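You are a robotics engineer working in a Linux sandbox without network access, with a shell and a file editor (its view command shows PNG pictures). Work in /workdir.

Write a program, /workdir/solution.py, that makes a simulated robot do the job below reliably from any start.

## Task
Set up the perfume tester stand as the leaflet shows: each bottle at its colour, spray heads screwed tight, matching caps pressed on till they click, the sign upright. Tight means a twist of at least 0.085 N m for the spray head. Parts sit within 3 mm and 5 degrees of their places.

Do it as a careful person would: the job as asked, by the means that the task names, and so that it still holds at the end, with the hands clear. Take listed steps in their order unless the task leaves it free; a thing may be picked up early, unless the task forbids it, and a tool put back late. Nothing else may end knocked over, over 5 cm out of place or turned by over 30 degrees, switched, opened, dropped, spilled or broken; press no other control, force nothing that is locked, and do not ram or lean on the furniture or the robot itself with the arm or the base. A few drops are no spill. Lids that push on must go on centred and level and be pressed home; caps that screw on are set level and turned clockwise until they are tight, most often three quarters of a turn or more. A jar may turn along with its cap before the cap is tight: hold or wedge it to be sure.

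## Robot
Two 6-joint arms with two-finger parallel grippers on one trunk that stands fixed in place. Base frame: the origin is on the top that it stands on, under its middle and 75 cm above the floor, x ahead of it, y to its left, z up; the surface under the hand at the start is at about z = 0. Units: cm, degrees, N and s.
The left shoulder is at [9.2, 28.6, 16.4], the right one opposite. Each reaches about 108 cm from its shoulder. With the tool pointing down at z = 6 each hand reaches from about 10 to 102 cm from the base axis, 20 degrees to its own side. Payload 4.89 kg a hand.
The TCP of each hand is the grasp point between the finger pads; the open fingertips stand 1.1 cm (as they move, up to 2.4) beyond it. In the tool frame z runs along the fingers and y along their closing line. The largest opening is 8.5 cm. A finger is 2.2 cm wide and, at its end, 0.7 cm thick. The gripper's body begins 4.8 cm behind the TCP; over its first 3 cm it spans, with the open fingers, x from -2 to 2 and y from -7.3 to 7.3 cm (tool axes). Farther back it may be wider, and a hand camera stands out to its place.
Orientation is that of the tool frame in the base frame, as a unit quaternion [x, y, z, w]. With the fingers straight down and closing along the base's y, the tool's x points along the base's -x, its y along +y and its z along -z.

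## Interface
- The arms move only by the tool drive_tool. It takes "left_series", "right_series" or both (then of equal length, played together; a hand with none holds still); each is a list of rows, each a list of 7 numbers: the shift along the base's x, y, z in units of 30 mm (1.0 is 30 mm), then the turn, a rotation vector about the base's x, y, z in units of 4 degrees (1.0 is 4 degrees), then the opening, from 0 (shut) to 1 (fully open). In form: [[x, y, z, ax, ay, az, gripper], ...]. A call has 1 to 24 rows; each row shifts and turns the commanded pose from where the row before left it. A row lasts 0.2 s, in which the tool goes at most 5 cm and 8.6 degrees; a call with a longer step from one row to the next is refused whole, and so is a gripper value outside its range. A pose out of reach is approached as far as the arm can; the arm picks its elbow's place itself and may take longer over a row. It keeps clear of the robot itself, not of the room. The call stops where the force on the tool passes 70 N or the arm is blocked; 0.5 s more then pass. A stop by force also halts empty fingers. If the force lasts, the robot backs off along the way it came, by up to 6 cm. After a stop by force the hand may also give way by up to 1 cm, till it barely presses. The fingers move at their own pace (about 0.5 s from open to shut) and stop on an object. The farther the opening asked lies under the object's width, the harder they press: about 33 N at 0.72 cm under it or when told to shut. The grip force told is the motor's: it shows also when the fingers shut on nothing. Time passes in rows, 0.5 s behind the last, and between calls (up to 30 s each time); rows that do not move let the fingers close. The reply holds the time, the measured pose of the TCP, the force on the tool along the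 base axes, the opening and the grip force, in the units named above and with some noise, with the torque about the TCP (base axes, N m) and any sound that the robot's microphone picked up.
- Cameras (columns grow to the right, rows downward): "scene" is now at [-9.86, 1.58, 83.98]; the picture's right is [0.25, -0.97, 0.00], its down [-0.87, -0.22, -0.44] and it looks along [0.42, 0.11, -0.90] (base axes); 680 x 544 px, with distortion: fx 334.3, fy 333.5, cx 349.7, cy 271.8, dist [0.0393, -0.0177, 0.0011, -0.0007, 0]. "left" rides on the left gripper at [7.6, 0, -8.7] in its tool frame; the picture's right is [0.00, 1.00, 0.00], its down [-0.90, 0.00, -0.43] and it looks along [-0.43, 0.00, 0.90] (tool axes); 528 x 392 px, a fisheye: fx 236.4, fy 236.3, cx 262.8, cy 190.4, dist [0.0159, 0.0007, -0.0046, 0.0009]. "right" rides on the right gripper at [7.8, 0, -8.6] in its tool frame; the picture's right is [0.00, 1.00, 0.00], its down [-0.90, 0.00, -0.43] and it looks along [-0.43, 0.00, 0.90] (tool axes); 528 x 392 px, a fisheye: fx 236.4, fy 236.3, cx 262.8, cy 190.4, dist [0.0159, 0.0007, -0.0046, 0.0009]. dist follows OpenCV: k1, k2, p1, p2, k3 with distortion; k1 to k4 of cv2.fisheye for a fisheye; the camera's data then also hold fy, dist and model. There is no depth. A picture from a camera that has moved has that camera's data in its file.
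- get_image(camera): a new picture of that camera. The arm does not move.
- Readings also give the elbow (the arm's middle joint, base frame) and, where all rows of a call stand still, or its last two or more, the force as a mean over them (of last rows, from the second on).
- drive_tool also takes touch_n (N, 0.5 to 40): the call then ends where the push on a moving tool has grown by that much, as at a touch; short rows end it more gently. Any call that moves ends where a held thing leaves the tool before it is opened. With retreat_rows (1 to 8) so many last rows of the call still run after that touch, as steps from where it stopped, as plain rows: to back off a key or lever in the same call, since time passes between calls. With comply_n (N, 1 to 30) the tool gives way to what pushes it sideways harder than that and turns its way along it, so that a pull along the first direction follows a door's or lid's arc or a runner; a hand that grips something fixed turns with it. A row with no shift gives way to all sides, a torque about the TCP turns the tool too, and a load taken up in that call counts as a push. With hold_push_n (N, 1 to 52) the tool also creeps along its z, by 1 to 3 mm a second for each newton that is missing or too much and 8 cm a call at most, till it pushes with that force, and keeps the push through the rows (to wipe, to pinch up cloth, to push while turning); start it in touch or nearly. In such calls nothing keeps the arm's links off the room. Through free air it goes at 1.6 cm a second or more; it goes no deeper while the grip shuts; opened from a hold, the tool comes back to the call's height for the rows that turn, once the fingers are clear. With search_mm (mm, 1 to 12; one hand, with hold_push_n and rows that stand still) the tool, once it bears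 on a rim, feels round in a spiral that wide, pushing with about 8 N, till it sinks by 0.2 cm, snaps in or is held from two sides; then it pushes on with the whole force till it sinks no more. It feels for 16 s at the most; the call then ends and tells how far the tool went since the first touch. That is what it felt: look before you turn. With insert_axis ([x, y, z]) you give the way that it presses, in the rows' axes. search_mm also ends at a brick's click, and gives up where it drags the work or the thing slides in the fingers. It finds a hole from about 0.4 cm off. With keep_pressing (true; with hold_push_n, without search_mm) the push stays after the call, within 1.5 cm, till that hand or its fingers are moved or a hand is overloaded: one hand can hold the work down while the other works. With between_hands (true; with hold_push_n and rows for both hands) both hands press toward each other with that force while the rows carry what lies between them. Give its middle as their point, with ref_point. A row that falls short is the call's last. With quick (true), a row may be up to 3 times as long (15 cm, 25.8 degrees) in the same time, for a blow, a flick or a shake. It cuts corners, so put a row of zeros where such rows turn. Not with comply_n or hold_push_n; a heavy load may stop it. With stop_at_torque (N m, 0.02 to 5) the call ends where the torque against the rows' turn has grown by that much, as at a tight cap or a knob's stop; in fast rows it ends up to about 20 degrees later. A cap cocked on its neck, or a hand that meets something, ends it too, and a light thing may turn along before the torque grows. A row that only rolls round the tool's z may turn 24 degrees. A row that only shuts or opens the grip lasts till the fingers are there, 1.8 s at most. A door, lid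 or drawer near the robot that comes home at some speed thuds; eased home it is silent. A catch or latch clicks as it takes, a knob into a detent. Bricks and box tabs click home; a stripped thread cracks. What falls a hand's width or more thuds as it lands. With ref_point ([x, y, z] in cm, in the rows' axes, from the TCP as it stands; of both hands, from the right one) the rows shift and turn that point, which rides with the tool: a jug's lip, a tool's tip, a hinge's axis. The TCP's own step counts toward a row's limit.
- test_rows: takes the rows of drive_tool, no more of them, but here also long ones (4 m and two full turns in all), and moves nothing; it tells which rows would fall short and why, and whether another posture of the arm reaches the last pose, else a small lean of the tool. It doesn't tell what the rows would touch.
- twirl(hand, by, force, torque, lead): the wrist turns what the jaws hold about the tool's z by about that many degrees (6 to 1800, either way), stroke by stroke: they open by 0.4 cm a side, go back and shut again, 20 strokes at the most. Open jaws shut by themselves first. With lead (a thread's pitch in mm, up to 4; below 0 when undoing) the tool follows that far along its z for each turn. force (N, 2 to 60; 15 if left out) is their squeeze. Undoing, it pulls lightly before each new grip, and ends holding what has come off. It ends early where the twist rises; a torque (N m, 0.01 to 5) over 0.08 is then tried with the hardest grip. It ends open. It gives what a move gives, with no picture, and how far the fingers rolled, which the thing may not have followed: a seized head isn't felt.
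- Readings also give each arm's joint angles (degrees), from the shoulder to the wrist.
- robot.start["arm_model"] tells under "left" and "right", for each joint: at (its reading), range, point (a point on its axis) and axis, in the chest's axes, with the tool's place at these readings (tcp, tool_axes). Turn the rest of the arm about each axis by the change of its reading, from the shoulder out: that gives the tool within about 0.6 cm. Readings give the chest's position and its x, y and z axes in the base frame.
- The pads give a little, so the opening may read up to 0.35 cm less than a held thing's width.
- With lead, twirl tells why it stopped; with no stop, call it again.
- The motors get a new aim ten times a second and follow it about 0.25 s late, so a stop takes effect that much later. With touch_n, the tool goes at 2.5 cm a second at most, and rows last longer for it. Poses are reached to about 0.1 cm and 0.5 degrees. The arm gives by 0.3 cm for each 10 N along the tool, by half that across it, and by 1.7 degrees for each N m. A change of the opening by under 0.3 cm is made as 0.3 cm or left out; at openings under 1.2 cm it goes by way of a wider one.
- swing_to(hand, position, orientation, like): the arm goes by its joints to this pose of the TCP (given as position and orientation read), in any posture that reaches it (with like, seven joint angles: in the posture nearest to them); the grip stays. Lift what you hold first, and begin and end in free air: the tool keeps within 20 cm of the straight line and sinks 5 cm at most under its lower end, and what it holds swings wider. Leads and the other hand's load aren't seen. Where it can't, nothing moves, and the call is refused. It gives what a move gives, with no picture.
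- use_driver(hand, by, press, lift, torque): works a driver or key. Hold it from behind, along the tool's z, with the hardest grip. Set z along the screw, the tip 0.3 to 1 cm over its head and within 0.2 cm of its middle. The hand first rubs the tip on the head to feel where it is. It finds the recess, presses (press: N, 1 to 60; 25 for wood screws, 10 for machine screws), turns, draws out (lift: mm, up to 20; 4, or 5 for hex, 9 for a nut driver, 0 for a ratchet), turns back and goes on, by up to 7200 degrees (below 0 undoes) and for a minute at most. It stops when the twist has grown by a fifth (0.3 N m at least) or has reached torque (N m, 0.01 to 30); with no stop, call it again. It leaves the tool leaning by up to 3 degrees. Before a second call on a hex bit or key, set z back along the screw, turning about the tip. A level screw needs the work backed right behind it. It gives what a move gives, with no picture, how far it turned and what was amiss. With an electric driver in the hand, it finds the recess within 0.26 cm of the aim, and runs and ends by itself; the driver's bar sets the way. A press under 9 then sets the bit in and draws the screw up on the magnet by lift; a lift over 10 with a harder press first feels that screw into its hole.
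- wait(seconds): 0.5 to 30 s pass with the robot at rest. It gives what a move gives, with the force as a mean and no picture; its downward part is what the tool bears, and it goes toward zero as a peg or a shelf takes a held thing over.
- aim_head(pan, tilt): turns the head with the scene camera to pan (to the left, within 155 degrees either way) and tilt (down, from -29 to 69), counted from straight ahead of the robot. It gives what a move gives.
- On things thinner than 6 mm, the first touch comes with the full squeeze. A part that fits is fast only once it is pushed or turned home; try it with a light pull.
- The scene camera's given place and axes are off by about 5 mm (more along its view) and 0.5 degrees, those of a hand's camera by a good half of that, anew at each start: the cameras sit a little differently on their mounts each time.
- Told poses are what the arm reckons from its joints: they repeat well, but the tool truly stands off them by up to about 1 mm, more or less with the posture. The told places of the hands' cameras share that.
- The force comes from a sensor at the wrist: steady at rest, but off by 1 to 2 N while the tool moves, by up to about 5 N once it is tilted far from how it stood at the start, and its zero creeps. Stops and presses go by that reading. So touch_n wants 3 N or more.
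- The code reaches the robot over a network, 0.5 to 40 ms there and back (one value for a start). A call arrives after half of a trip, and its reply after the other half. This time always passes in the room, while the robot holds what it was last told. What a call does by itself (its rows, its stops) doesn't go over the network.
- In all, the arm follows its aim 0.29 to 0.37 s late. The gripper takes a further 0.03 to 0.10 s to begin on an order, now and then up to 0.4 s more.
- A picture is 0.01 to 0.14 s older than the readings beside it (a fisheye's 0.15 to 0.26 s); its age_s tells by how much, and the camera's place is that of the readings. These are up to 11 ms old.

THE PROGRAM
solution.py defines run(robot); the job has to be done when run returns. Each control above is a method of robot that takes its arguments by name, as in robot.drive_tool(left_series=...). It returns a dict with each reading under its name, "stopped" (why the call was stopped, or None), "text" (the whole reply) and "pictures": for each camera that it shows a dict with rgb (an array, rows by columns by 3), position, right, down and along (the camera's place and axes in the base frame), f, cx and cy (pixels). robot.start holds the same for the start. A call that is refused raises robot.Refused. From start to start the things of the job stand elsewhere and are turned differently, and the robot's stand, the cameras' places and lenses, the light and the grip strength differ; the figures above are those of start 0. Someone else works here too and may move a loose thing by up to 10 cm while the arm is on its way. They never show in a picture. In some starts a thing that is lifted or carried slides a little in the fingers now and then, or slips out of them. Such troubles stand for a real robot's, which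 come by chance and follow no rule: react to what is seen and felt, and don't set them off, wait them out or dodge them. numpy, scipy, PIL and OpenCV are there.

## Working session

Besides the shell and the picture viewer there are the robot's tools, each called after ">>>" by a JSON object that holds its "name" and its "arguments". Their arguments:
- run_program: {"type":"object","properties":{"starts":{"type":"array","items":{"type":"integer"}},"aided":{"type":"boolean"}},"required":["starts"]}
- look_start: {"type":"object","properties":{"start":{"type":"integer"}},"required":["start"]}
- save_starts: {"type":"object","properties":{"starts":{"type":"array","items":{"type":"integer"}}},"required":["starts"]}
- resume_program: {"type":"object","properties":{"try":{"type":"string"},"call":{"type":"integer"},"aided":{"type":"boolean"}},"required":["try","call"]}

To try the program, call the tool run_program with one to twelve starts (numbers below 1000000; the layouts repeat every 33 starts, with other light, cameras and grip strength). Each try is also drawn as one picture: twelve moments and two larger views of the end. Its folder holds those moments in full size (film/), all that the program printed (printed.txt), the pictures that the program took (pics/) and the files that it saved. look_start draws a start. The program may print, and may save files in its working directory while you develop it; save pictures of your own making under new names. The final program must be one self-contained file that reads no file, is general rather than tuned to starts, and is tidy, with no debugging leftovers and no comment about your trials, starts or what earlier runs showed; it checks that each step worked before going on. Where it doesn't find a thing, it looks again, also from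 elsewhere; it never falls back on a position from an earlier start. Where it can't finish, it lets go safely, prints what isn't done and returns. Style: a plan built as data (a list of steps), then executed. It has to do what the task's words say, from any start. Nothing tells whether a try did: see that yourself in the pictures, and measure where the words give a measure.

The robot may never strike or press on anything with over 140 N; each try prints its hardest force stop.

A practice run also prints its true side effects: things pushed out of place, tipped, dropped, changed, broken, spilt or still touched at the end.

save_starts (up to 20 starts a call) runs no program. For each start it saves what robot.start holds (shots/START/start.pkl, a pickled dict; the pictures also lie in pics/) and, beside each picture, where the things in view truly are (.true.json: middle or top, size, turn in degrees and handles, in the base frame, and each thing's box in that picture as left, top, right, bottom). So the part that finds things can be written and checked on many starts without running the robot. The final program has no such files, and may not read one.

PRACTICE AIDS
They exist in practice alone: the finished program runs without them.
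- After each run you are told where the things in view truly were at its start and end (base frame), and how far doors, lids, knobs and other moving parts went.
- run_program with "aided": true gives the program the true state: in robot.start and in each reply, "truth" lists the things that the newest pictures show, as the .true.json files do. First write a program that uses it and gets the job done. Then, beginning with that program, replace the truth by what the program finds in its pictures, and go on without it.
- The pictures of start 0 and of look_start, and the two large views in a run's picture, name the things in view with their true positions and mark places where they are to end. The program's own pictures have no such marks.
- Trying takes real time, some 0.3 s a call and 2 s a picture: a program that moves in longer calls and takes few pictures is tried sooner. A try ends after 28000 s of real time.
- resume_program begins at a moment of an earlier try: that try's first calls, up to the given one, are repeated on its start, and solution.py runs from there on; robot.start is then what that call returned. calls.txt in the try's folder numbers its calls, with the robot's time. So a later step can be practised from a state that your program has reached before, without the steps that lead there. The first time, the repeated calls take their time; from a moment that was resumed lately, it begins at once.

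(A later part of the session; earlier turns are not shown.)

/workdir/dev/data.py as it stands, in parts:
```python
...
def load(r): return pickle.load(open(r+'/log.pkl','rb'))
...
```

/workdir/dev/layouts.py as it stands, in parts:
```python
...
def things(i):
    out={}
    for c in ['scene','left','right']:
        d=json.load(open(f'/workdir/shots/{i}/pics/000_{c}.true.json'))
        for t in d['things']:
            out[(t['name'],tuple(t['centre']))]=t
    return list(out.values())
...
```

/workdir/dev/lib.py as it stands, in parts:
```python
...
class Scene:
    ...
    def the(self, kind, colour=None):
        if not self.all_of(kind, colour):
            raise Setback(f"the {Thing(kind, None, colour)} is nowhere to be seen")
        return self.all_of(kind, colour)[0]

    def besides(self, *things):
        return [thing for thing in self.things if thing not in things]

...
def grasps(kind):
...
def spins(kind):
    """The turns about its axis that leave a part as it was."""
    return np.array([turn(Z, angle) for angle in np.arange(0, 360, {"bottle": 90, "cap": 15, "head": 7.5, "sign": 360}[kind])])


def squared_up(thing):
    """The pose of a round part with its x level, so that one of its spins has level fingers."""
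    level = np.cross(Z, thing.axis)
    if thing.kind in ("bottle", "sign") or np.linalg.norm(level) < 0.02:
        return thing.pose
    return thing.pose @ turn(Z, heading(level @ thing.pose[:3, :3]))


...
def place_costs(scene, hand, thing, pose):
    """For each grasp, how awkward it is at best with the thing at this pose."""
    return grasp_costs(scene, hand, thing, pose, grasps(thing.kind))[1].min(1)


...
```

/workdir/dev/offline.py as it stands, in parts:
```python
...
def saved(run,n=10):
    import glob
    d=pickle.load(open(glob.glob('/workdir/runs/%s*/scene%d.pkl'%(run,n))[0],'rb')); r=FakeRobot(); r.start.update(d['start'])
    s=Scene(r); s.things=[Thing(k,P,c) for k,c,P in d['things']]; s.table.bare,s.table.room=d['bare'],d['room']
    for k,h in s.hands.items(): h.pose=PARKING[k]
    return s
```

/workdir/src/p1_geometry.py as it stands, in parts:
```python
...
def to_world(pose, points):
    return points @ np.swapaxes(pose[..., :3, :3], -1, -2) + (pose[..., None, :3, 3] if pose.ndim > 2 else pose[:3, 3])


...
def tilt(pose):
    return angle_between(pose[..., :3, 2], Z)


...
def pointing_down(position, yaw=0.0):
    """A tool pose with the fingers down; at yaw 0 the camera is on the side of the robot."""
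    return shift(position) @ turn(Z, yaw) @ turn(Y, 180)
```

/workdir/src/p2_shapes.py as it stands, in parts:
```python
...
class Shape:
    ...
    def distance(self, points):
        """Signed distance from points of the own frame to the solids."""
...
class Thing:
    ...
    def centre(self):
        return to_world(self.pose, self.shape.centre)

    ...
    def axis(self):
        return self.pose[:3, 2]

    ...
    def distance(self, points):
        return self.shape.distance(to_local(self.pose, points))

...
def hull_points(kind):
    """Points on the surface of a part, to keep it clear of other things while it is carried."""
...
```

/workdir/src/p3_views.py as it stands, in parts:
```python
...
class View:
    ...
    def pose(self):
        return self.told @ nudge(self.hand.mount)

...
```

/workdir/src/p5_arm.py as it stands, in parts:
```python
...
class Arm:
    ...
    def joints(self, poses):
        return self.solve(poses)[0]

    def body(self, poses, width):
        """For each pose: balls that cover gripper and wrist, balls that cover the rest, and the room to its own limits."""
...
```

```bash
cd /workdir; cat src/p3* src/p4*
```

```text
# ---------------------------------------------------------------------------------- pictures

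HUES = {"pink": (292, 362, 0.12), "yellow": (43, 75, 0.15), "blue": (178, 228, 0.18), "green": (95, 168, 0.15),
        "wood": (12, 43, 0.2), "cloth": (238, 284, 0.2)}
PAINTS = (*HUES, "grey", "white", "dark", "any")
CLOTH_TINT = np.array([0.70, 0.58, 1.0])


def ramp(values, low, high):
    return np.clip((values - low) / (high - low), 0, 1)


def paint_maps(rgb):
    """How well each pixel shows each of PAINTS, with the colour cast taken from the table cloth."""
    hue, saturation, value = cv2.split(cv2.cvtColor(rgb, cv2.COLOR_RGB2HSV))
    cloth = (np.abs(hue - 262) < 24) & (saturation > 0.28) & (value > 0.3) & (value < 0.97)
    if cloth.sum() > 2000:
        gains = CLOTH_TINT / np.median(rgb[cloth] / rgb[cloth][:, 2:], axis=0)
        gains = (gains / gains.max()).astype(np.float32)
        rgb = rgb * (gains + (1 - gains) * rgb ** 8)
    hue, saturation, value = cv2.split(cv2.cvtColor(cv2.GaussianBlur(rgb, (0, 0), 0.6), cv2.COLOR_RGB2HSV))
    lit, glare = ramp(value, 0.08, 0.16), 0.45 * ramp(rgb.min(2), 0.8, 0.95)
    hue -= 11 * (hue < 70) * ramp(rgb[..., 0], 0.9, 0.98) * ramp(-saturation, -0.6, -0.4)  # overexposed wood turns yellow
    maps = [ramp((high - low) / 2 - np.abs((hue - (high + low) / 2 + 180) % 360 - 180), -3, 3)
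            * ramp(saturation, pale, pale + 0.12) * lit for low, high, pale in HUES.values()]
    maps[:len(COLOURS)] = np.maximum(maps[:len(COLOURS)], glare)
    return np.array(maps + [ramp(-saturation, -0.32, -0.14) * lit, 2 * rgb.min(2), -2 * rgb.max(2), 0 * hue])


def nudge(values):
    """The pose that shifts by the first three values and turns by the last three."""
    pose = shift(values[:3])
    pose[:3, :3] = Rotation.from_rotvec(values[3:], degrees=True).as_matrix()
    return pose


def sample(image, pixels, method=cv2.INTER_LINEAR):
    return cv2.remap(image, pixels.astype(np.float32), None, method, borderMode=cv2.BORDER_REPLICATE)


class View:
    """A picture of a hand's fisheye camera.  The hand's mount corrects the camera's told pose."""

    def __init__(self, picture, hand, close):
        self.hand, self.close, self.told = hand, close, shift(picture["position"])
        self.told[:3, :3] = np.column_stack([picture["right"], picture["down"], picture["along"]])
        self.focal, self.middle = np.array([picture["f"], picture["fy"]]), np.array([picture["cx"], picture["cy"]])
        self.lens = [*picture["dist"][::-1], 1]
        self.rgb = picture["rgb"].astype(np.float32) / 255
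        self.paints = paint_maps(self.rgb)
        self.clear = self.clear_of_gripper()

    @property
    def pose(self):
        return self.told @ nudge(self.hand.mount)

    def project(self, points, pose=None):
        local = to_local(self.pose if pose is None else pose, points)
        off_axis = np.hypot(local[..., :1], local[..., 1:2]) + 1e-9
        angle = np.arctan2(off_axis, local[..., 2:])
        bent = angle * np.polyval(self.lens, np.minimum(angle, 1.2) ** 2)
        return self.middle + self.focal * local[..., :2] * bent / off_axis

    def clear_of_gripper(self):
        """The pixels inside the lens's circle that the gripper doesn't cover."""
        balls = gripper_balls(round(self.hand.width, 1))
        centres = to_world(self.hand.pose, balls[:, :3])
        ahead = to_local(self.pose, centres)[:, 2] > 2.5
        sizes = self.focal[0] * np.maximum(balls[:, 3], 0.1) / np.linalg.norm(centres - self.pose[:3, 3], axis=1)
        covered, clear = np.zeros((2, *self.rgb.shape[:2]), np.uint8)
        for pixel, size in zip(self.project(centres[ahead]), sizes[ahead]):
            cv2.circle(covered, pixel.round().astype(int), int(size) + 2, 1, -1)
        cv2.circle(clear, self.middle.astype(int), int(1.06 * self.focal[0]), 1, -1)
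        clear[cv2.morphologyEx(np.maximum.accumulate(covered), cv2.MORPH_CLOSE, np.ones((13, 13))) > 0] = 0
        return cv2.erode(clear, np.ones((5, 5)), borderValue=0) > 0

    def cover(self, thing):
        """Leaves out the pixels of a thing that rides with the hand."""
        outline = cv2.convexHull(self.project(to_world(thing.pose, hull_points(thing.kind))).astype(np.int32))
        self.clear &= cv2.fillConvexPoly(np.zeros(self.clear.shape, np.uint8), outline, 1) == 0

    def shows(self, points, things, held=False, grow=0.1):
        """Which points are in the picture with none of the things in front, and at which pixels."""
        pose = self.pose
        pixels, eye = self.project(points, pose), pose[:3, 3]
        columns, rows = np.clip(pixels.round(), 0, np.array(self.clear.shape[::-1]) - 1).astype(int).T
        shown = self.clear[rows, columns] | held
        sight = points[shown] - eye
        ways, lengths = unit(sight), np.linalg.norm(sight, axis=1)
        shown[shown] = np.all([thing.depth(eye, ways, grow) > lengths - 0.5 for thing in things], axis=0)
        return shown, rows, columns

    def edges(self, thing, others, reach):
        """Looks for the thing's edges up to so many pixels from where they should be.

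        Gives the samples' points in the thing's frame, their normals in the picture, and how far
        along these an edge of the right paint lies (NaN where there is none).  From close by, any
        edge counts a little for a load, a shiny head or the sign, which may all show against their own paint.
        """
        pose, shape = self.pose, thing.shape
        eye = to_local(thing.pose, pose[:3, 3])
        chosen, local, outward, crease = shape.outline(eye)
        keep = self.shows(to_world(thing.pose, local), [other for other in others if other is not thing], thing.held)[0]
        keep &= shape.depth(eye, unit(local - eye), -0.1) > np.linalg.norm(local - eye, axis=1) - 0.1
        chosen, local, outward, crease = chosen[keep], local[keep], outward[keep], crease[keep]
        if len(local) < 2:
            return np.zeros((0, 3)), np.zeros((0, 2)), np.zeros(0)
        pixels, ahead, outside = self.project(to_world(thing.pose, local + 0.02 * np.array(
            [0 * local, shape.tangents[chosen], outward])).reshape(3, -1, 3), pose)
        normals = unit(ahead - pixels)[:, ::-1] * (1, -1)
        normals *= np.sign(((outside - pixels) * normals).sum(1))[:, None]
        steps = np.arange(-reach - 2, reach + 2.1, 0.5)
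        probes = pixels[:, None] + normals[:, None] * steps[:, None]
        colours = sample(self.rgb, probes, cv2.INTER_CUBIC)
        contrast = np.linalg.norm(colours[:, 2:] - colours[:, :-2], axis=2)
        before, peak, after = contrast[:, 2:-4], contrast[:, 3:-3], contrast[:, 4:-2]
        numbers = thing.paint_numbers(chosen)
        paint = sample(self.paints.reshape(-1, self.paints.shape[2]), probes + np.outer(numbers, (0, len(self.rgb)))[:, None])
        leaves = np.maximum(ramp(paint[:, 1:-7] - paint[:, 7:-1], 0.05, 0.4), 0.35 * (self.close and (thing.held or thing.kind in ("head", "sign"))))
        leaves[crease | (numbers == PAINTS.index("any"))] = 1
        merit = np.sqrt(peak) * leaves * (peak >= before) * (peak > after) * (peak > 0.03) / (1 + (steps[4:-4] / reach) ** 2)
        best = np.arange(len(local)), merit.argmax(1)
        offsets = steps[4:-4][best[1]] + 0.25 * (before - after)[best] / (before - 2 * peak + after - 1e-9)[best]
        return local, normals, np.where(merit[best] > 0, offsets, np.nan)

    def support(self, thing, others):
        """For each edge sample in view, how well the picture bears it out (0 to 1)."""
        return np.nan_to_num(np.exp(-(self.edges(thing, others, 2)[2] / 1.1) ** 2))


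# ---------------------------------------------------------------------------------- fitting

FREE = (1, 1, 1, 15, 15, 15)
SLIDING = (1, 1, 0, 0, 0, 15)
RESTING = (1, 1, 0.05, 1, 1, 15)
IN_GRIP = (0.08, 0.05, 0.15, 0.2, 1, 0.5)
EDGE_ON = (0, 0.05, 0, 0.4, 0, 0.5)
IN_SLOT = (0.03, 0.03, 0, 0.2, 0.2, 0.2)
MOUNT = (0.4, 0.4, 0.6, 0.4, 0.4, 0.4)


def fit(views, things, others, spread, reaches=(5, 3, 2), axes=None, with_mount=False):
    """Moves the things, and if asked the camera's mount, so that their edges meet those in the views.

    The spread tells how far a thing may be off along and about the given axes (the base's by default).
    """
    hand, others = views[0].hand, [*others, *(thing for thing in things if thing not in others)]
    frames = [shift(thing.centre) for thing in things]
    for frame in frames:
        frame[:3, :3] = np.eye(3) if axes is None else axes[:3, :3]
    origins, mount = [inverse(frame) @ thing.pose for frame, thing in zip(frames, things)], hand.mount
    scale = np.concatenate([np.multiply(MOUNT, with_mount), np.tile(spread, len(things))])
    basis = np.diag(scale)[scale > 0]

    def apply(state):
        values = (state @ basis).reshape(-1, 6)
        hand.mount = mount + values[0]
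        for thing, frame, origin, value in zip(things, frames, origins, values[1:]):
            thing.pose = frame @ nudge(value) @ origin

    def positions(state):
        apply(state)
        return np.concatenate([(view.project(to_world(thing.pose, local)) * normals).sum(1)
                               for view, thing, local, normals, _ in matches])

    state, trust = np.zeros(len(basis)), 0.2 if views[0].close else 1.0  # errors in one picture are much alike
    for reach in reaches:
        matches = [(view, thing, *view.edges(thing, others, reach)) for view in views for thing in things]
        offsets = np.concatenate([match[-1] for match in matches])
        found = np.isfinite(offsets)
        now = positions(state)
        slopes = np.array([positions(state + 1e-3 * axis) - now for axis in np.eye(len(state))]).T[found] / 1e-3
        offsets, step = offsets[found], 0 * state
        for tolerance in reach * np.array([1, 0.6, 0.4, 0.3, 0.3]):
            weighted = trust * slopes.T / (1 + ((offsets - slopes @ step) / tolerance) ** 2)
            step = np.linalg.solve(weighted @ slopes + np.eye(len(state)), weighted @ offsets - state)
        state = state + step
        apply(state)


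def support(views, thing, others):
    """The share of the thing's edges that the views bear out; few edges in view count against it."""
    shares = np.concatenate([view.support(thing, others) for view in views])
    return shares.sum() / (len(shares) + 8)


def rated_fit(views, guess, others, spread, reaches, axes=None):
    """Fits the guess; gives its support and its pose."""
    fit(views, [guess], others, spread, reaches, axes)
    return support(views, guess, others), guess.pose


# ---------------------------------------------------------------------------------- finding

LANDMARKS = {  # kind: the paint, place and size of a blob that gives it away
    "stand": ("green", (pocket_x("green"), LABEL_ROW, STAND_TOP), 0.9), "board": ("wood", (0, 0, BOARD_TOP), 7.0),
    "bottle": ("own", (0, 0, 3.0), 1.2), "cap": ("own", (0, 0, 2.0), 1.1), "head": ("grey", (0, 0, 5.9), 0.7)}
FIXTURES = ("stand", "board")
GREY = PAINTS.index("grey")
ENOUGH_SUPPORT = {"stand": 0.38, "board": 0.4, "sign": 0.4, "bottle": 0.38, "cap": 0.48, "head": 0.47}


def body_points(kind):
    """The hull of a part without a spray head's tube, which may hang in a hole."""
    points = hull_points(kind)
    return points[points[:, 2] >= COLLAR_FOOT - 0.01] if kind == "head" else points


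def settled(kind, poses, known):
    """The poses raised or lowered till the part rests on the table or on a fixture."""
    points, poses = to_world(poses, body_points(kind)), poses.copy()
    ground = np.zeros(points.shape[:2])
    for fixture in (thing for thing in known if thing.kind in FIXTURES):
        local = to_local(fixture.pose, points)[..., :2]
        for _, centre, half in fixture.shape.solids:
            ground = np.maximum(ground, (np.abs(local - centre[:2]) < half[:2] - 0.1).all(-1) * (centre[2] + half[2]))
    poses[:, 2, 3] += np.maximum((ground - points[..., 2]).max(1), -poses[:, 2, 3])
    return poses


def overlaps(thing, others):
    points = to_world(thing.pose, body_points(thing.kind))
    return any(other.distance(points).min() < -0.6 for other in others if other is not thing)


class Space:
    """A grid over the table whose cells hold how well the views agree on each paint there."""

    def __init__(self, views, known, step, height):
        eyes = np.array([view.pose[:2, 3] for view in views])
        self.views, self.step, self.low = views, step, np.append(eyes.min(0) - 26, step / 2)
        axes = [np.arange(low, high, step) for low, high in zip(self.low, (*eyes.max(0) + 26, height))]
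        self.cells = np.stack(np.meshgrid(*axes, indexing="ij"), axis=-1)
        points = self.cells.reshape(-1, 3)
        votes, counts = np.zeros((GREY + 1, len(points)), np.float32), np.zeros(len(points), np.float32)
        for view in views:
            shown, rows, columns = view.shows(points, known)
            votes[:, shown] += view.paints[:len(votes), rows[shown], columns[shown]]
            counts += shown
        self.agreement = (votes / (counts + 0.7)).reshape(-1, *self.cells.shape[:3])

    def read(self, paints, points):
        indices = np.clip(((points - self.low) / self.step).round().astype(int), 0, np.array(self.cells.shape[:3]) - 1)
        return self.agreement[(paints, *np.moveaxis(indices, -1, 0))]

    def blobs(self, paint, size, level=None):
        """The middles of blobs of this paint, the clearest first; with a level, only at that height."""
        layers = slice(None) if level is None else slice(int(level / self.step), int(level / self.step) + 1)
        field, cells = self.agreement[PAINTS.index(paint)][:, :, layers], self.cells[:, :, layers]
        narrow, wide = (ndimage.gaussian_filter(field, np.multiply(sigmas, size / self.step)) for sigmas in ((0.8, 0.8, 0.8), (2, 2, 0.8)))
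        contrast = narrow - wide
        peaks = (contrast == ndimage.maximum_filter(contrast, 2 * int(1.3 * size / self.step) + 1)) & (contrast > 0.07)
        return cells[peaks][np.argsort(-contrast[peaks])]

    def likeness(self, thing, poses):
        """For each pose, how much more of the thing's paint lies just inside its edges than just outside."""
        shape = thing.shape
        samples = np.flatnonzero(thing.paint_numbers(slice(None)) <= GREY)
        samples = samples[::len(samples) // 70 + 1]
        paints, outward = thing.paint_numbers(samples), unit(shape.outward[samples])
        surface = shape.points[samples] + np.abs(shape.radii[samples, None]) * outward
        label = 0.7 * (thing.kind == "bottle")
        inside, outside = (np.minimum(self.read(paints, points) + label * self.read(GREY, points), 1)
                           for points in (to_world(poses, surface + outward * self.step * depth) for depth in (-0.6, 1.6)))
        if thing.kind in FIXTURES:
            inside += self.read(PAINTS.index("cloth"), to_world(poses, surface + outward * self.step * 1.6))
        return (inside - 0.7 * outside).mean(1)

    def guesses(self, thing, blob, known, keep=4):
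        """The few likeliest and clearly different poses of the thing with its landmark near the blob."""
        random, (_, landmark, size) = np.random.default_rng(0), LANDMARKS[thing.kind]
        loose = thing.kind not in FIXTURES
        count = 3000 if loose else 15000
        angles = random.uniform(0, 360, (count, 3))
        angles[:, 1] = loose * np.choose(np.arange(count) % 6, [0, 90, 90, 90, angles[:, 1] / 2, angles[:, 1] / 12])
        angles[angles[:, 1] == 90, 2] = 0
        spread = np.array([1, 1, 0]) * max(0.7 * size, 0.8 * self.step)

        def rated(turns, places):
            poses = np.tile(np.eye(4), (len(places), 1, 1))
            poses[:, :3, :3], poses[:, :2, 3] = turns.as_matrix(), (places - turns.apply(landmark))[:, :2]
            poses = settled(thing.kind, poses, known) if loose else poses
            return self.likeness(thing, poses), poses

        turns, places = Rotation.from_euler("ZXZ", angles, degrees=True), blob + random.normal(size=(count, 3)) * spread
        ratings, poses = rated(turns, places)
        for _ in range(keep):
            best = ratings.argmax()
            turned, place, telling = turns[best], places[best], poses[:, :3, 2 if loose else 0]
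            ratings[angle_between(telling, telling[best]) < 40] = -1
            for share in (0.8, 0.4, 0.2, 0.1):
                tries = (Rotation.from_rotvec(random.normal(size=(150, 3)) * (0, 0, 10 * share), degrees=True) * turned,
                         place + random.normal(size=(150, 3)) * spread * share)
                rating, nearby = rated(*tries)
                turned, place = (choices[rating.argmax()] for choices in tries)
            yield thing.at(nearby[rating.argmax()])


def about_centre(thing, rotation):
    return thing.at(shift(thing.centre) @ rotation @ shift(-thing.centre) @ thing.pose)


def levelled(thing, known):
    """The part as it would rest if it stood upright or lay flat, whichever is nearer."""
    sides = np.vstack([thing.pose[:3, :3].T, -thing.pose[:3, :3].T])
    if thing.kind != "bottle":
        sides = np.array([thing.axis, -thing.axis, unit(Z - thing.axis * thing.axis[2])])
    pose = about_centre(thing, turn_onto(sides[sides[:, 2].argmax()], Z)).pose
    return thing.at(settled(thing.kind, pose[None], known)[0])


def polished(views, guess, known):
    """The best of a free fit, a level one, and fits from further along the axis or turned round."""
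    def rated(thing):
        fit(views, [thing], known, FREE, (3, 2, 2))
        level = levelled(thing, known)
        fit(views, [level], known, SLIDING, (3, 2, 2))
        afloat = abs(settled(thing.kind, thing.pose[None], known)[0, 2, 3] - thing.pose[2, 3]) > 0.5
        return [(support(views, level, known) - overlaps(level, known), level),
                (support(views, thing, known) - overlaps(thing, known) - 0.03 - 0.05 * afloat, thing)]

    options = rated(guess)
    rating, thing = max(options, key=lambda option: option[0])
    if thing.kind != "cap" and tilt(thing.pose) > 45 and rating > 0.3:
        middle = to_world(thing.pose, np.array(LANDMARKS[thing.kind][1]))
        for pose in (*(thing.pose @ shift(Z * step) for step in (-1.2, -0.6, 0.6, 1.2)), turn_about(middle, Z, 180) @ thing.pose):
            options += rated(thing.at(pose))
    return max(options, key=lambda option: option[0])


def mouth_contrast(views, cap, known, end):
    """How uneven the cap's end face looks: the closed end is plain, the open one shaded within."""
    angles = np.arange(16) * np.pi / 8
    face = np.array([(radius * np.cos(a), radius * np.sin(a), end * CAP_HEIGHT) for radius in (0.4, 0.8, 1.35) for a in angles])
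    points, total, weights = to_world(cap.pose, face), 0.0, 0.0
    for view in views:
        sight = view.pose[:3, 3] - points.mean(0)
        facing = (2 * end - 1) * cap.axis @ unit(sight)
        if facing > 0.25 and view.shows(points, [other for other in known if other is not cap])[0].all():
            brightness, weight = sample(view.rgb, view.project(points)[None])[0].sum(1), (facing * 30 / np.linalg.norm(sight)) ** 2
            total, weights = total + weight * brightness.std() / brightness.mean(), weights + weight
    return total / weights if weights else np.nan


def right_way_round(views, cap, known):
    """The cap with its frame at its open end; an end that no view shows counts as halfway plain."""
    foot, top = (np.nan_to_num(mouth_contrast(views, cap, known, end), nan=0.13) for end in (0, 1))
    return cap if foot >= top else cap.at(cap.pose @ turn_about(cap.shape.centre, X, 180))


def find(space, kind, colour, known, count=1):
    """Up to so many things of this kind that aren't known yet, the best borne out first."""
    views, (paint, landmark, size) = space.views, LANDMARKS[kind]
    blobs = space.blobs(colour if paint == "own" else paint, size, landmark[2] if kind in FIXTURES else None)
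    blobs = [blob for blob in blobs[:60] if all(thing.distance(blob) > 0.2 for thing in known)][:2 + 3 * count]
    guesses = [guess for blob in blobs for guess in space.guesses(Thing(kind, None, colour), blob, known)]
    rated, found = [], []
    for guess in (guess for guess in guesses if not overlaps(guess, known)):
        fit(views, [guess], known, SLIDING, (8, 5, 4) if kind in FIXTURES else (4, 2))
        rated.append((support(views, guess, known), guess))
    rated.sort(key=lambda option: -option[0])
    if kind not in FIXTURES:
        rated = sorted((polished(views, guess, known) for _, guess in rated[:2 + 2 * count]), key=lambda option: -option[0])
    for rating, thing in rated:
        taken = any(np.linalg.norm(thing.centre - other.centre) < 1 or overlaps(thing, [other]) for other in found)
        if rating > ENOUGH_SUPPORT[kind] and len(found) < count and not taken:
            found.append(right_way_round(views, thing, known) if kind == "cap" else thing)
    return found


def holder_place(board, along=0.0, lean=0.0):
    """The pose of the sign in the board's holder."""
    return board.pose @ shift(HOLDER_ROW, HOLDER_MIDDLE + along, BOARD_TOP) @ turn(Y, lean) @ turn(Z, -90)


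def slot_place(lean=0.0):
    """The pose of the sign in the stand's slot, in the stand's frame."""
    return shift(0, SLOT_ROW, SLOT_FLOOR) @ turn_about(Z * SLOT_DEPTH / 2, X, lean)


def find_sign(views, board, stand, known):
    """The sign, if it stands in the holder or in the slot."""
    poses = [holder_place(board, along, lean) for along, lean in product((0, -1.5, 1.5), (-4, 0, 4))]
    poses += [stand.pose @ slot_place(lean) for lean in (-2, 2)]
    rating, pose = max((rated_fit(views, Thing("sign", pose), known, (1, 0.3, 0.1, 4, 1, 2), (6, 4, 3, 2), pose) for pose in poses),
                       key=lambda option: option[0])
    return [Thing("sign", pose)] if rating > ENOUGH_SUPPORT["sign"] else []
```

```bash
cd /workdir/dev; cat > tmp.py <<'EOF'
from offline import *
s=saved('017_start2')
for t in s.things: print(t,t.centre.round(1),t.axis.round(2))
for h in s.hands.values():
    for t in (s.the('bottle','yellow'),s.the('cap','blue')):
        c=place_costs(s,h,t,squared_up(t)); print(h.name,t,np.sort(c)[:4])
EOF
python tmp.py; ls ../runs/017_start2*/ ../runs/017_start2*/film
```

```text
stand [30.4 -9.5  1.8] [0. 0. 1.]
board [30.4 24.   2.9] [0. 0. 1.]
sign [40.5 31.1  8.2] [-0.06  0.    1.  ]
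pink bottle [26.5 20.6  4.6] [-0. -0.  1.]
yellow bottle [26.1 45.   1.8] [-0.28  0.96  0.  ]
blue bottle [27.9 13.2  4.6] [-0.  0.  1.]
green bottle [30.9 31.1  4.6] [-0. -0.  1.]
pink cap [21.7 31.4  2.7] [0. 0. 1.]
yellow cap [21.2 13.2  2.7] [0. 0. 1.]
blue cap [21.  42.8  1.6] [-0.24  0.97 -0.  ]
green cap [21.2 20.4  2.7] [0. 0. 1.]
spray head [34.1 44.6  1.2] [-0.41 -0.91 -0.  ]
spray head [37.5 14.8  2. ] [ 0.07 -1.   -0.  ]
spray head [34.8 20.4  5. ] [0. 0. 1.]
spray head [31.5 25.3  2. ] [-0.11 -0.99 -0.  ]
left yellow bottle [inf inf inf inf]
left blue cap [inf inf inf inf]
right yellow bottle [inf inf inf inf]
right blue cap [inf inf inf inf]
../runs/017_start2/:
calls.txt
film
film.png
log.pkl
pics
printed.txt
scene10.pkl
scene19.pkl
scene26.pkl
scene33.pkl
scene40.pkl
scene47.pkl
solution.py
trace.txt

../runs/017_start2/film:
00_0s.png
01_13s.png
02_26s.png
03_40s.png
04_75s.png
05_88s.png
06_106s.png
07_120s.png
08_135s.png
09_153s.png
10_172s.png
11_183s.png
```

View /workdir/runs/017_start2/film/00_0s.png

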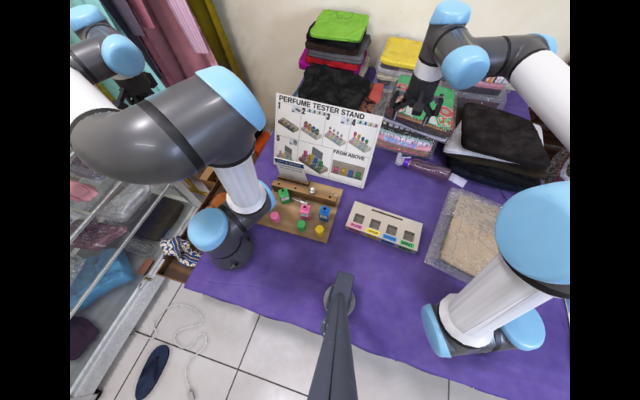

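```bash
cd /workdir/dev; cat > tmp.py <<'EOF'
from offline import *
s=saved('017_start2')
b=s.the('bottle','yellow'); c=s.the('cap','blue')
for t,o in ((b,c),(c,b)):
  for rem in (None,o):
    if rem: s.things.remove(rem)
    for h in s.hands.values():
        cc=place_costs(s,h,t,squared_up(t)); print(t,'without',rem,h.name,[(grasps(t.kind)[k].lean,round(cc[k],1)) for k in np.argsort(cc)[:5]])
    if rem: s.things.append(rem)
print(c.distance(to_world(b.pose,hull_points('bottle'))).min())
# arm spare for vertical grasp
h=s.hands['left']
for t in (b,c):
  for yaw in range(0,360,30):
    T=np.array([pointing_down(t.centre+Z*1,yaw)])
    print(t,yaw,h.arm.body(T,4.5)[2].round(1),h.arm.joints(T).round())
EOF
python tmp.py
```

```text
yellow bottle without None left [(165, np.float64(inf)), (150, np.float64(inf)), (135, np.float64(inf)), (120, np.float64(inf)), (105, np.float64(inf))]
yellow bottle without None right [(165, np.float64(inf)), (150, np.float64(inf)), (135, np.float64(inf)), (120, np.float64(inf)), (105, np.float64(inf))]
yellow bottle without blue cap left [(135, np.float64(1.3)), (165, np.float64(inf)), (135, np.float64(inf)), (150, np.float64(inf)), (105, np.float64(inf))]
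yellow bottle without blue cap right [(165, np.float64(inf)), (150, np.float64(inf)), (135, np.float64(inf)), (120, np.float64(inf)), (105, np.float64(inf))]
blue cap without None left [(165, np.float64(inf)), (150, np.float64(inf)), (135, np.float64(inf)), (120, np.float64(inf)), (105, np.float64(inf))]
blue cap without None right [(165, np.float64(inf)), (150, np.float64(inf)), (135, np.float64(inf)), (120, np.float64(inf)), (105, np.float64(inf))]
blue cap without yellow bottle left [(165, np.float64(inf)), (150, np.float64(inf)), (135, np.float64(inf)), (120, np.float64(inf)), (105, np.float64(inf))]
blue cap without yellow bottle right [(165, np.float64(inf)), (150, np.float64(inf)), (135, np.float64(inf)), (120, np.float64(inf)), (105, np.float64(inf))]
1.9942970313778943
yellow bottle 0 [-3.9] [[-50. -40. 164. 124.  90. -50.]]
yellow bottle 30 [-3.9] [[-50. -40. 164. 124.  90. -20.]]
yellow bottle 60 [-3.9] [[-50. -40. 164. 124.  90.  10.]]
yellow bottle 90 [-3.9] [[-50. -40. 164. 124.  90.  40.]]
yellow bottle 120 [-3.9] [[-50. -40. 164. 124.  90.  70.]]
yellow bottle 150 [-3.9] [[-50. -40. 164. 124.  90. 100.]]
yellow bottle 180 [-3.9] [[-50. -40. 164. 124.  90. 130.]]
yellow bottle 210 [-3.9] [[-50. -40. 164. 124.  90. 160.]]
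yellow bottle 240 [-3.9] [[ -50.  -40.  164.  124.   90. -170.]]
yellow bottle 270 [-3.9] [[ -50.  -40.  164.  124.   90. -140.]]
yellow bottle 300 [-3.9] [[ -50.  -40.  164.  124.   90. -110.]]
yellow bottle 330 [-3.9] [[-50. -40. 164. 124.  90. -80.]]
blue cap 0 [-6.4] [[-66. -82. 165.  83.  90. -66.]]
blue cap 30 [-6.9] [[-66. -82. 165.  83.  90. -36.]]
blue cap 60 [-7.1] [[-66. -82. 165.  83.  90.  -6.]]
blue cap 90 [-7.] [[-66. -82. 165.  83.  90.  24.]]
blue cap 120 [-6.4] [[-66. -82. 165.  83.  90.  54.]]
blue cap 150 [-6.4] [[-66. -82. 165.  83.  90.  84.]]
blue cap 180 [-6.4] [[-66. -82. 165.  83.  90. 114.]]
blue cap 210 [-6.7] [[-66. -82. 165.  83.  90. 144.]]
blue cap 240 [-6.9] [[-66. -82. 165.  83.  90. 174.]]
blue cap 270 [-6.9] [[ -66.  -82.  165.   83.   90. -156.]]
blue cap 300 [-6.4] [[ -66.  -82.  165.   83.   90. -126.]]
blue cap 330 [-6.4] [[-66. -82. 165.  83.  90. -96.]]
```

```bash
cd /workdir/dev; cat > tmp.py <<'EOF'
from offline import *
s=saved('017_start2')
b=s.the('bottle','yellow'); c=s.the('cap','blue')
def detail(h,poses,width,ign):
    near,links,spare=h.arm.body(poses,width)
    j=h.arm.joints(poses)
    out=[]
    for k in range(len(poses)):
        if not np.isfinite(spare[k]): out.append(None); continue
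        cen=near[k,:,:3]; r=near[k,:,3]
        other=s.other(h); theirs=np.concatenate(other.arm.body(other.pose[None],other.width)[:2],axis=1)[0]; theirs=theirs[theirs[:,3]>1.5]
        bulk=np.concatenate([near[k][r>1.5],links[k]])
        apart=(np.linalg.norm(bulk[:,None,:3]-theirs[:,:3],axis=2)-bulk[:,3:]-theirs[:,3]).min()
        out.append(dict(spare=spare[k],apart=apart,mastn=(s.mast.distance(cen)-r).min(),mastl=(s.mast.distance(links[k,:,:3])-links[k,:,3]).min(),table=(s.table.distance(cen)-r).min(),things=min((t.distance(cen)-r).min() for t in s.besides(ign)),j=j[k]))
    return out
for t in (c,b):
  for h in s.hands.values():
    G=grasps(t.kind); tools=(squared_up(t)@spins(t.kind)@np.array([g.pose for g in G])[:,None])
    leans,closing=180-tilt(tools),np.abs(tools[...,2,1]); ok=np.argwhere((leans<72)&(closing<0.05))
    D=detail(h,tools[ok[:,0],ok[:,1]],G[0].width+0.6,t)
    print(t,h.name)
    for (g,sp),d in zip(ok,D):
        if d and d['spare']>-3: print('  lean %d dir %s'%(G[g].lean,tools[g,sp,:3,2].round(1)),'camx',tools[g,sp,:3,0].round(1),*('%s %.1f'%(k,v) for k,v in d.items() if k!='j'),d['j'].round())
EOF
python tmp.py | cut -c1-190 | awk 'NR<75'
```

```text
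blue cap left
  lean 150 dir [-0.2  0.8 -0.5] camx [ 0.1 -0.5 -0.9] spare 1.4 apart 48.7 mastn 20.1 mastl 14.8 table -1.5 things -1.2 [ 17.   8. 154. 120. 138. 141.]
  lean 135 dir [-0.2  0.7 -0.7] camx [ 0.2 -0.7 -0.7] spare -1.0 apart 51.8 mastn 20.9 mastl 14.4 table 0.3 things -1.1 [  8.  -7. 161. 133. 131. 120.]
  lean 135 dir [-0.2  0.7 -0.7] camx [-0.2  0.7  0.7] spare -1.0 apart 51.8 mastn 20.9 mastl 14.4 table 0.3 things -0.4 [  8.  -7. 161. 133. 131. -60.]
  lean 150 dir [-0.2  0.8 -0.5] camx [-0.1  0.5  0.9] spare -1.4 apart 48.7 mastn 20.1 mastl 14.8 table 0.4 things -1.6 [ 17.   8. 154. 120. 138. -39.]
blue cap right
  lean 150 dir [-0.2  0.8 -0.5] camx [ 0.1 -0.5 -0.9] spare 8.2 apart 8.1 mastn 17.8 mastl 0.0 table -1.5 things -4.7 [ 61.  59.  86. 196.  54. -25.]
  lean 135 dir [-0.2  0.7 -0.7] camx [ 0.2 -0.7 -0.7] spare 7.9 apart 5.7 mastn 18.0 mastl -1.7 table 0.3 things -1.1 [ 63.  53.  83. 173.  63. -31.]
  lean 120 dir [-0.1  0.5 -0.9] camx [ 0.2 -0.8 -0.5] spare 7.5 apart 3.1 mastn 19.8 mastl -3.0 table 0.4 things 0.2 [ 66.  51.  75. 151.  72. -34.]
  lean 105 dir [-0.1  0.3 -1. ] camx [ 0.2 -0.9 -0.3] spare 7.2 apart 1.6 mastn 23.2 mastl -4.7 table 0.5 things 0.3 [ 69.  54.  62. 128.  81. -34.]
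  lean 105 dir [-0.1  0.3 -1. ] camx [ 0.2 -0.9 -0.3] spare 7.2 apart 1.5 mastn 23.1 mastl -4.6 table 1.1 things 0.3 [ 69.  54.  62. 128.  81. -34.]
  lean 90 dir [ 0. -0. -1.] camx [ 0.2 -1.   0. ] spare 6.8 apart 1.8 mastn 27.7 mastl -6.8 table 0.8 things 0.3 [ 71.  62.  42. 104.  90. -33.]
  lean 90 dir [ 0. -0. -1.] camx [ 0.2 -1.   0. ] spare 6.8 apart 1.7 mastn 27.7 mastl -6.8 table 1.4 things 0.3 [ 71.  62.  41. 103.  90. -33.]
  lean 90 dir [ 0. -0. -1.] camx [-0.2  1.  -0. ] spare 6.8 apart 1.8 mastn 27.7 mastl -6.8 table 0.8 things 0.3 [ 71.  62.  42. 104.  90. 147.]
  lean 90 dir [ 0. -0. -1.] camx [-0.2  1.  -0. ] spare 6.8 apart 1.7 mastn 27.7 mastl -6.8 table 1.4 things 0.3 [ 71.  62.  41. 103.  90. 147.]
  lean 105 dir [-0.1  0.3 -1. ] camx [-0.2  0.9  0.3] spare 7.2 apart 1.6 mastn 23.2 mastl -4.7 table 0.5 things 0.3 [ 69.  54.  62. 128.  81. 146.]
  lean 105 dir [-0.1  0.3 -1. ] camx [-0.2  0.9  0.3] spare 7.2 apart 1.5 mastn 23.1 mastl -4.6 table 1.1 things 0.3 [ 69.  54.  62. 128.  81. 146.]
  lean 120 dir [-0.1  0.5 -0.9] camx [-0.2  0.8  0.5] spare 7.5 apart 3.1 mastn 19.8 mastl -3.0 table 0.4 things 0.2 [ 66.  51.  75. 151.  72. 146.]
  lean 135 dir [-0.2  0.7 -0.7] camx [-0.2  0.7  0.7] spare 7.9 apart 5.7 mastn 18.0 mastl -1.7 table 0.3 things -0.4 [ 63.  53.  83. 173.  63. 149.]
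  lean 150 dir [-0.2  0.8 -0.5] camx [-0.1  0.5  0.9] spare 8.2 apart 8.1 mastn 17.8 mastl 0.0 table 0.4 things -4.7 [ 61.  59.  86. 196.  54. 155.]
yellow bottle left
  lean 150 dir [-0.2  0.8 -0.5] camx [ 0.1 -0.5 -0.9] spare 1.1 apart 48.7 mastn 24.8 mastl 14.4 table -1.5 things -1.9 [  8.  12. 152. 129. 142. 132.]
  lean 135 dir [-0.2  0.7 -0.7] camx [ 0.2 -0.7 -0.7] spare 1.6 apart 49.9 mastn 25.2 mastl 14.7 table 0.3 things -1.6 [ -0.   1. 158. 143. 133. 112.]
  lean 120 dir [-0.1  0.5 -0.9] camx [ 0.2 -0.8 -0.5] spare -1.8 apart 48.9 mastn 26.6 mastl 14.3 table 0.3 things -0.6 [-14. -12. 162. 148. 120.  93.]
  lean 30 dir [ 0.2 -0.8 -0.5] camx [ 0.1 -0.5  0.9] spare -1.4 apart 67.6 mastn 43.8 mastl 29.9 table -5.2 things 0.3 [-90.   5. 150.  96.  76.   9.]
  lean 30 dir [ 0.2 -0.8 -0.5] camx [-0.1  0.5 -0.9] spare -0.2 apart 67.6 mastn 43.8 mastl 29.9 table -5.2 things 0.3 [ -90.    5.  150.   96.   76. -171.]
  lean 45 dir [ 0.2 -0.7 -0.7] camx [-0.2  0.7 -0.7] spare -0.8 apart 54.7 mastn 43.8 mastl 22.2 table 0.3 things 0.3 [ -87.  -12.  155.  100.   76. -166.]
  lean 60 dir [ 0.1 -0.5 -0.9] camx [-0.2  0.8 -0.5] spare -1.8 apart 42.2 mastn 41.7 mastl 10.5 table 0.3 things 0.3 [ -81.  -28.  159.  103.   78. -158.]
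  lean 75 dir [ 0.1 -0.2 -1. ] camx [-0.3  0.9 -0.3] spare -2.4 apart 34.2 mastn 37.1 mastl 2.4 table 0.4 things 0.3 [ -70.  -40.  162.  110.   81. -145.]
  lean 75 dir [ 0.1 -0.2 -1. ] camx [-0.3  0.9 -0.3] spare -1.8 apart 33.7 mastn 37.2 mastl 1.8 table 1.0 things 0.4 [ -71.  -41.  161.  108.   81. -145.]
  lean 120 dir [-0.1  0.5 -0.9] camx [-0.2  0.8  0.5] spare -1.8 apart 48.9 mastn 26.6 mastl 14.3 table 0.3 things 0.3 [-14. -12. 162. 148. 120. -87.]
  lean 135 dir [-0.2  0.7 -0.7] camx [-0.2  0.7  0.7] spare 0.4 apart 49.9 mastn 25.2 mastl 14.7 table 0.3 things 0.2 [ -0.   1. 158. 143. 133. -68.]
  lean 150 dir [-0.2  0.8 -0.5] camx [-0.1  0.5  0.9] spare -2.2 apart 48.7 mastn 24.8 mastl 14.4 table 0.4 things -1.9 [  8.  12. 152. 129. 142. -48.]
yellow bottle right
  lean 150 dir [-0.2  0.8 -0.5] camx [ 0.1 -0.5 -0.9] spare 8.3 apart 11.9 mastn 23.9 mastl 2.3 table -1.5 things -4.5 [ 58.  62.  76. 187.  50. -29.]
  lean 135 dir [-0.2  0.7 -0.7] camx [ 0.2 -0.7 -0.7] spare 8.0 apart 9.4 mastn 23.9 mastl 0.2 table 0.3 things -1.6 [ 60.  57.  73. 165.  59. -36.]
  lean 120 dir [-0.1  0.5 -0.9] camx [ 0.2 -0.8 -0.5] spare 7.6 apart 7.4 mastn 25.5 mastl -1.7 table 0.3 things -0.6 [ 63.  56.  65. 144.  70. -39.]
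  lean 105 dir [-0.1  0.2 -1. ] camx [ 0.3 -0.9 -0.3] spare 7.2 apart 6.5 mastn 28.4 mastl -3.5 table 0.4 things 0.3 [ 66.  60.  50. 121.  80. -39.]
  lean 105 dir [-0.1  0.2 -1. ] camx [ 0.3 -0.9 -0.3] spare 7.2 apart 6.4 mastn 28.3 mastl -3.4 table 1.0 things 0.4 [ 66.  60.  50. 121.  80. -39.]
  lean 90 dir [-0.  0. -1.] camx [ 0.3 -1.  -0. ] spare 5.8 apart 7.0 mastn 32.4 mastl -4.5 table 0.6 things 0.3 [ 69.  71.  24.  95.  90. -37.]
  lean 90 dir [-0.  0. -1.] camx [ 0.3 -1.  -0. ] spare 5.5 apart 7.0 mastn 32.4 mastl -4.5 table 1.2 things 0.4 [ 69.  71.  23.  94.  90. -37.]
  lean 90 dir [-0.  0. -1.] camx [-0.3  1.   0. ] spare 5.8 apart 7.0 mastn 32.4 mastl -4.5 table 0.6 things 0.3 [ 69.  71.  24.  95.  90. 143.]
  lean 90 dir [-0.  0. -1.] camx [-0.3  1.   0. ] spare 5.5 apart 7.0 mastn 32.4 mastl -4.5 table 1.2 things 0.4 [ 69.  71.  23.  94.  90. 143.]
  lean 105 dir [-0.1  0.2 -1. ] camx [-0.3  0.9  0.3] spare 7.2 apart 6.5 mastn 28.4 mastl -3.5 table 0.4 things 0.3 [ 66.  60.  50. 121.  80. 141.]
  lean 105 dir [-0.1  0.2 -1. ] camx [-0.3  0.9  0.3] spare 7.2 apart 6.4 mastn 28.3 mastl -3.4 table 1.0 things 0.4 [ 66.  60.  50. 121.  80. 141.]
  lean 120 dir [-0.1  0.5 -0.9] camx [-0.2  0.8  0.5] spare 7.6 apart 7.4 mastn 25.5 mastl -1.7 table 0.3 things 0.3 [ 63.  56.  65. 144.  70. 141.]
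  lean 135 dir [-0.2  0.7 -0.7] camx [-0.2  0.7  0.7] spare 8.0 apart 9.4 mastn 23.9 mastl 0.2 table 0.3 things 0.2 [ 60.  57.  73. 165.  59. 144.]
  lean 150 dir [-0.2  0.8 -0.5] camx [-0.1  0.5  0.9] spare 8.3 apart 11.9 mastn 23.9 mastl 2.3 table 0.4 things -4.5 [ 58.  62.  76. 187.  50. 151.]
```

```bash
cd /workdir/dev; python - <<'EOF'
import layouts, numpy as np
for i in range(33):
    o=[]
    for t in layouts.things(i):
        c=t['centre']
        if c[1]>37 and 'sign' not in t['name'] and 'leaflet' not in t['name'] and c[0]<33: o.append('%s(%.0f,%.0f|%.0f)'%(t['name'].replace('spray ','').replace(' perfume',''),c[0],c[1],t['tilt']))
    if o: print(i,*o)
EOF
python - <<'EOF'
import pickle
d=pickle.load(open('/workdir/shots/0/start.pkl','rb')); print(d['arm_model']['left'])
EOF
```

```text
0 head(32,44|89)
1 yellow lemon tester(29,44|90) blue tester cap(23,38|0)
2 yellow lemon tester(26,45|90) blue tester cap(21,43|88)
3 blue tester cap(25,40|0)
4 yellow lemon tester(29,38|0)
6 blue tester cap(25,40|17)
7 yellow lemon tester(29,45|90)
8 yellow lemon tester(28,38|0)
10 yellow lemon tester(30,45|90) blue tester cap(25,42|90)
12 blue tester cap(21,43|88)
13 yellow lemon tester(32,44|90) blue tester cap(24,42|88)
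16 blue tester cap(21,38|0)
17 yellow lemon tester(28,45|90) blue tester cap(21,43|88)
18 yellow lemon tester(27,38|0)
19 yellow lemon tester(31,38|0)
20 yellow lemon tester(26,44|90)
21 head(30,43|89)
23 yellow lemon tester(30,45|90)
25 yellow lemon tester(30,38|0)
27 yellow lemon tester(30,37|0) blue tester cap(22,37|0)
28 yellow lemon tester(30,41|16) blue tester cap(22,42|90)
29 yellow lemon tester(26,41|18)
30 head(30,42|89)
32 yellow lemon tester(32,41|17) blue tester cap(22,38|0)
{'at': [-13.43, -9.98, 0.0, 101.5, 91.49, 89.96, -13.45], 'range': [[-170.0, 170.0], [-95.0, 112.0], [0.0, 0.0], [2.0, 164.0], [-66.0, 273.0], [-170.0, 170.0], [-175.0, 175.0]], 'point': [[6.0, 42.0, 0.0], [9.21, 28.58, 0.0], [9.21, 28.58, 0.0], [-1.0, 39.61, 41.86], [37.11, 48.71, 40.82], [40.06, 36.36, 40.82], [49.79, 38.67, 30.82]], 'axis': [[0.0, 0.0, -1.0], [-0.2323, 0.9727, 0.0], [0.0, 0.0, 0.0], [-0.2323, 0.9727, 0.0], [0.2323, -0.9727, 0.0], [0.9727, 0.2323, -0.0004], [0.0002, 0.0007, 1.0]], 'slides': [False, False, False, False, False, False, False], 'tcp': [49.78, 38.66, 16.61], 'tool_axes': [[-1.0, 0.0004, 0.0002], [0.0004, 1.0, -0.0007], [-0.0002, -0.0007, -1.0]]}
```

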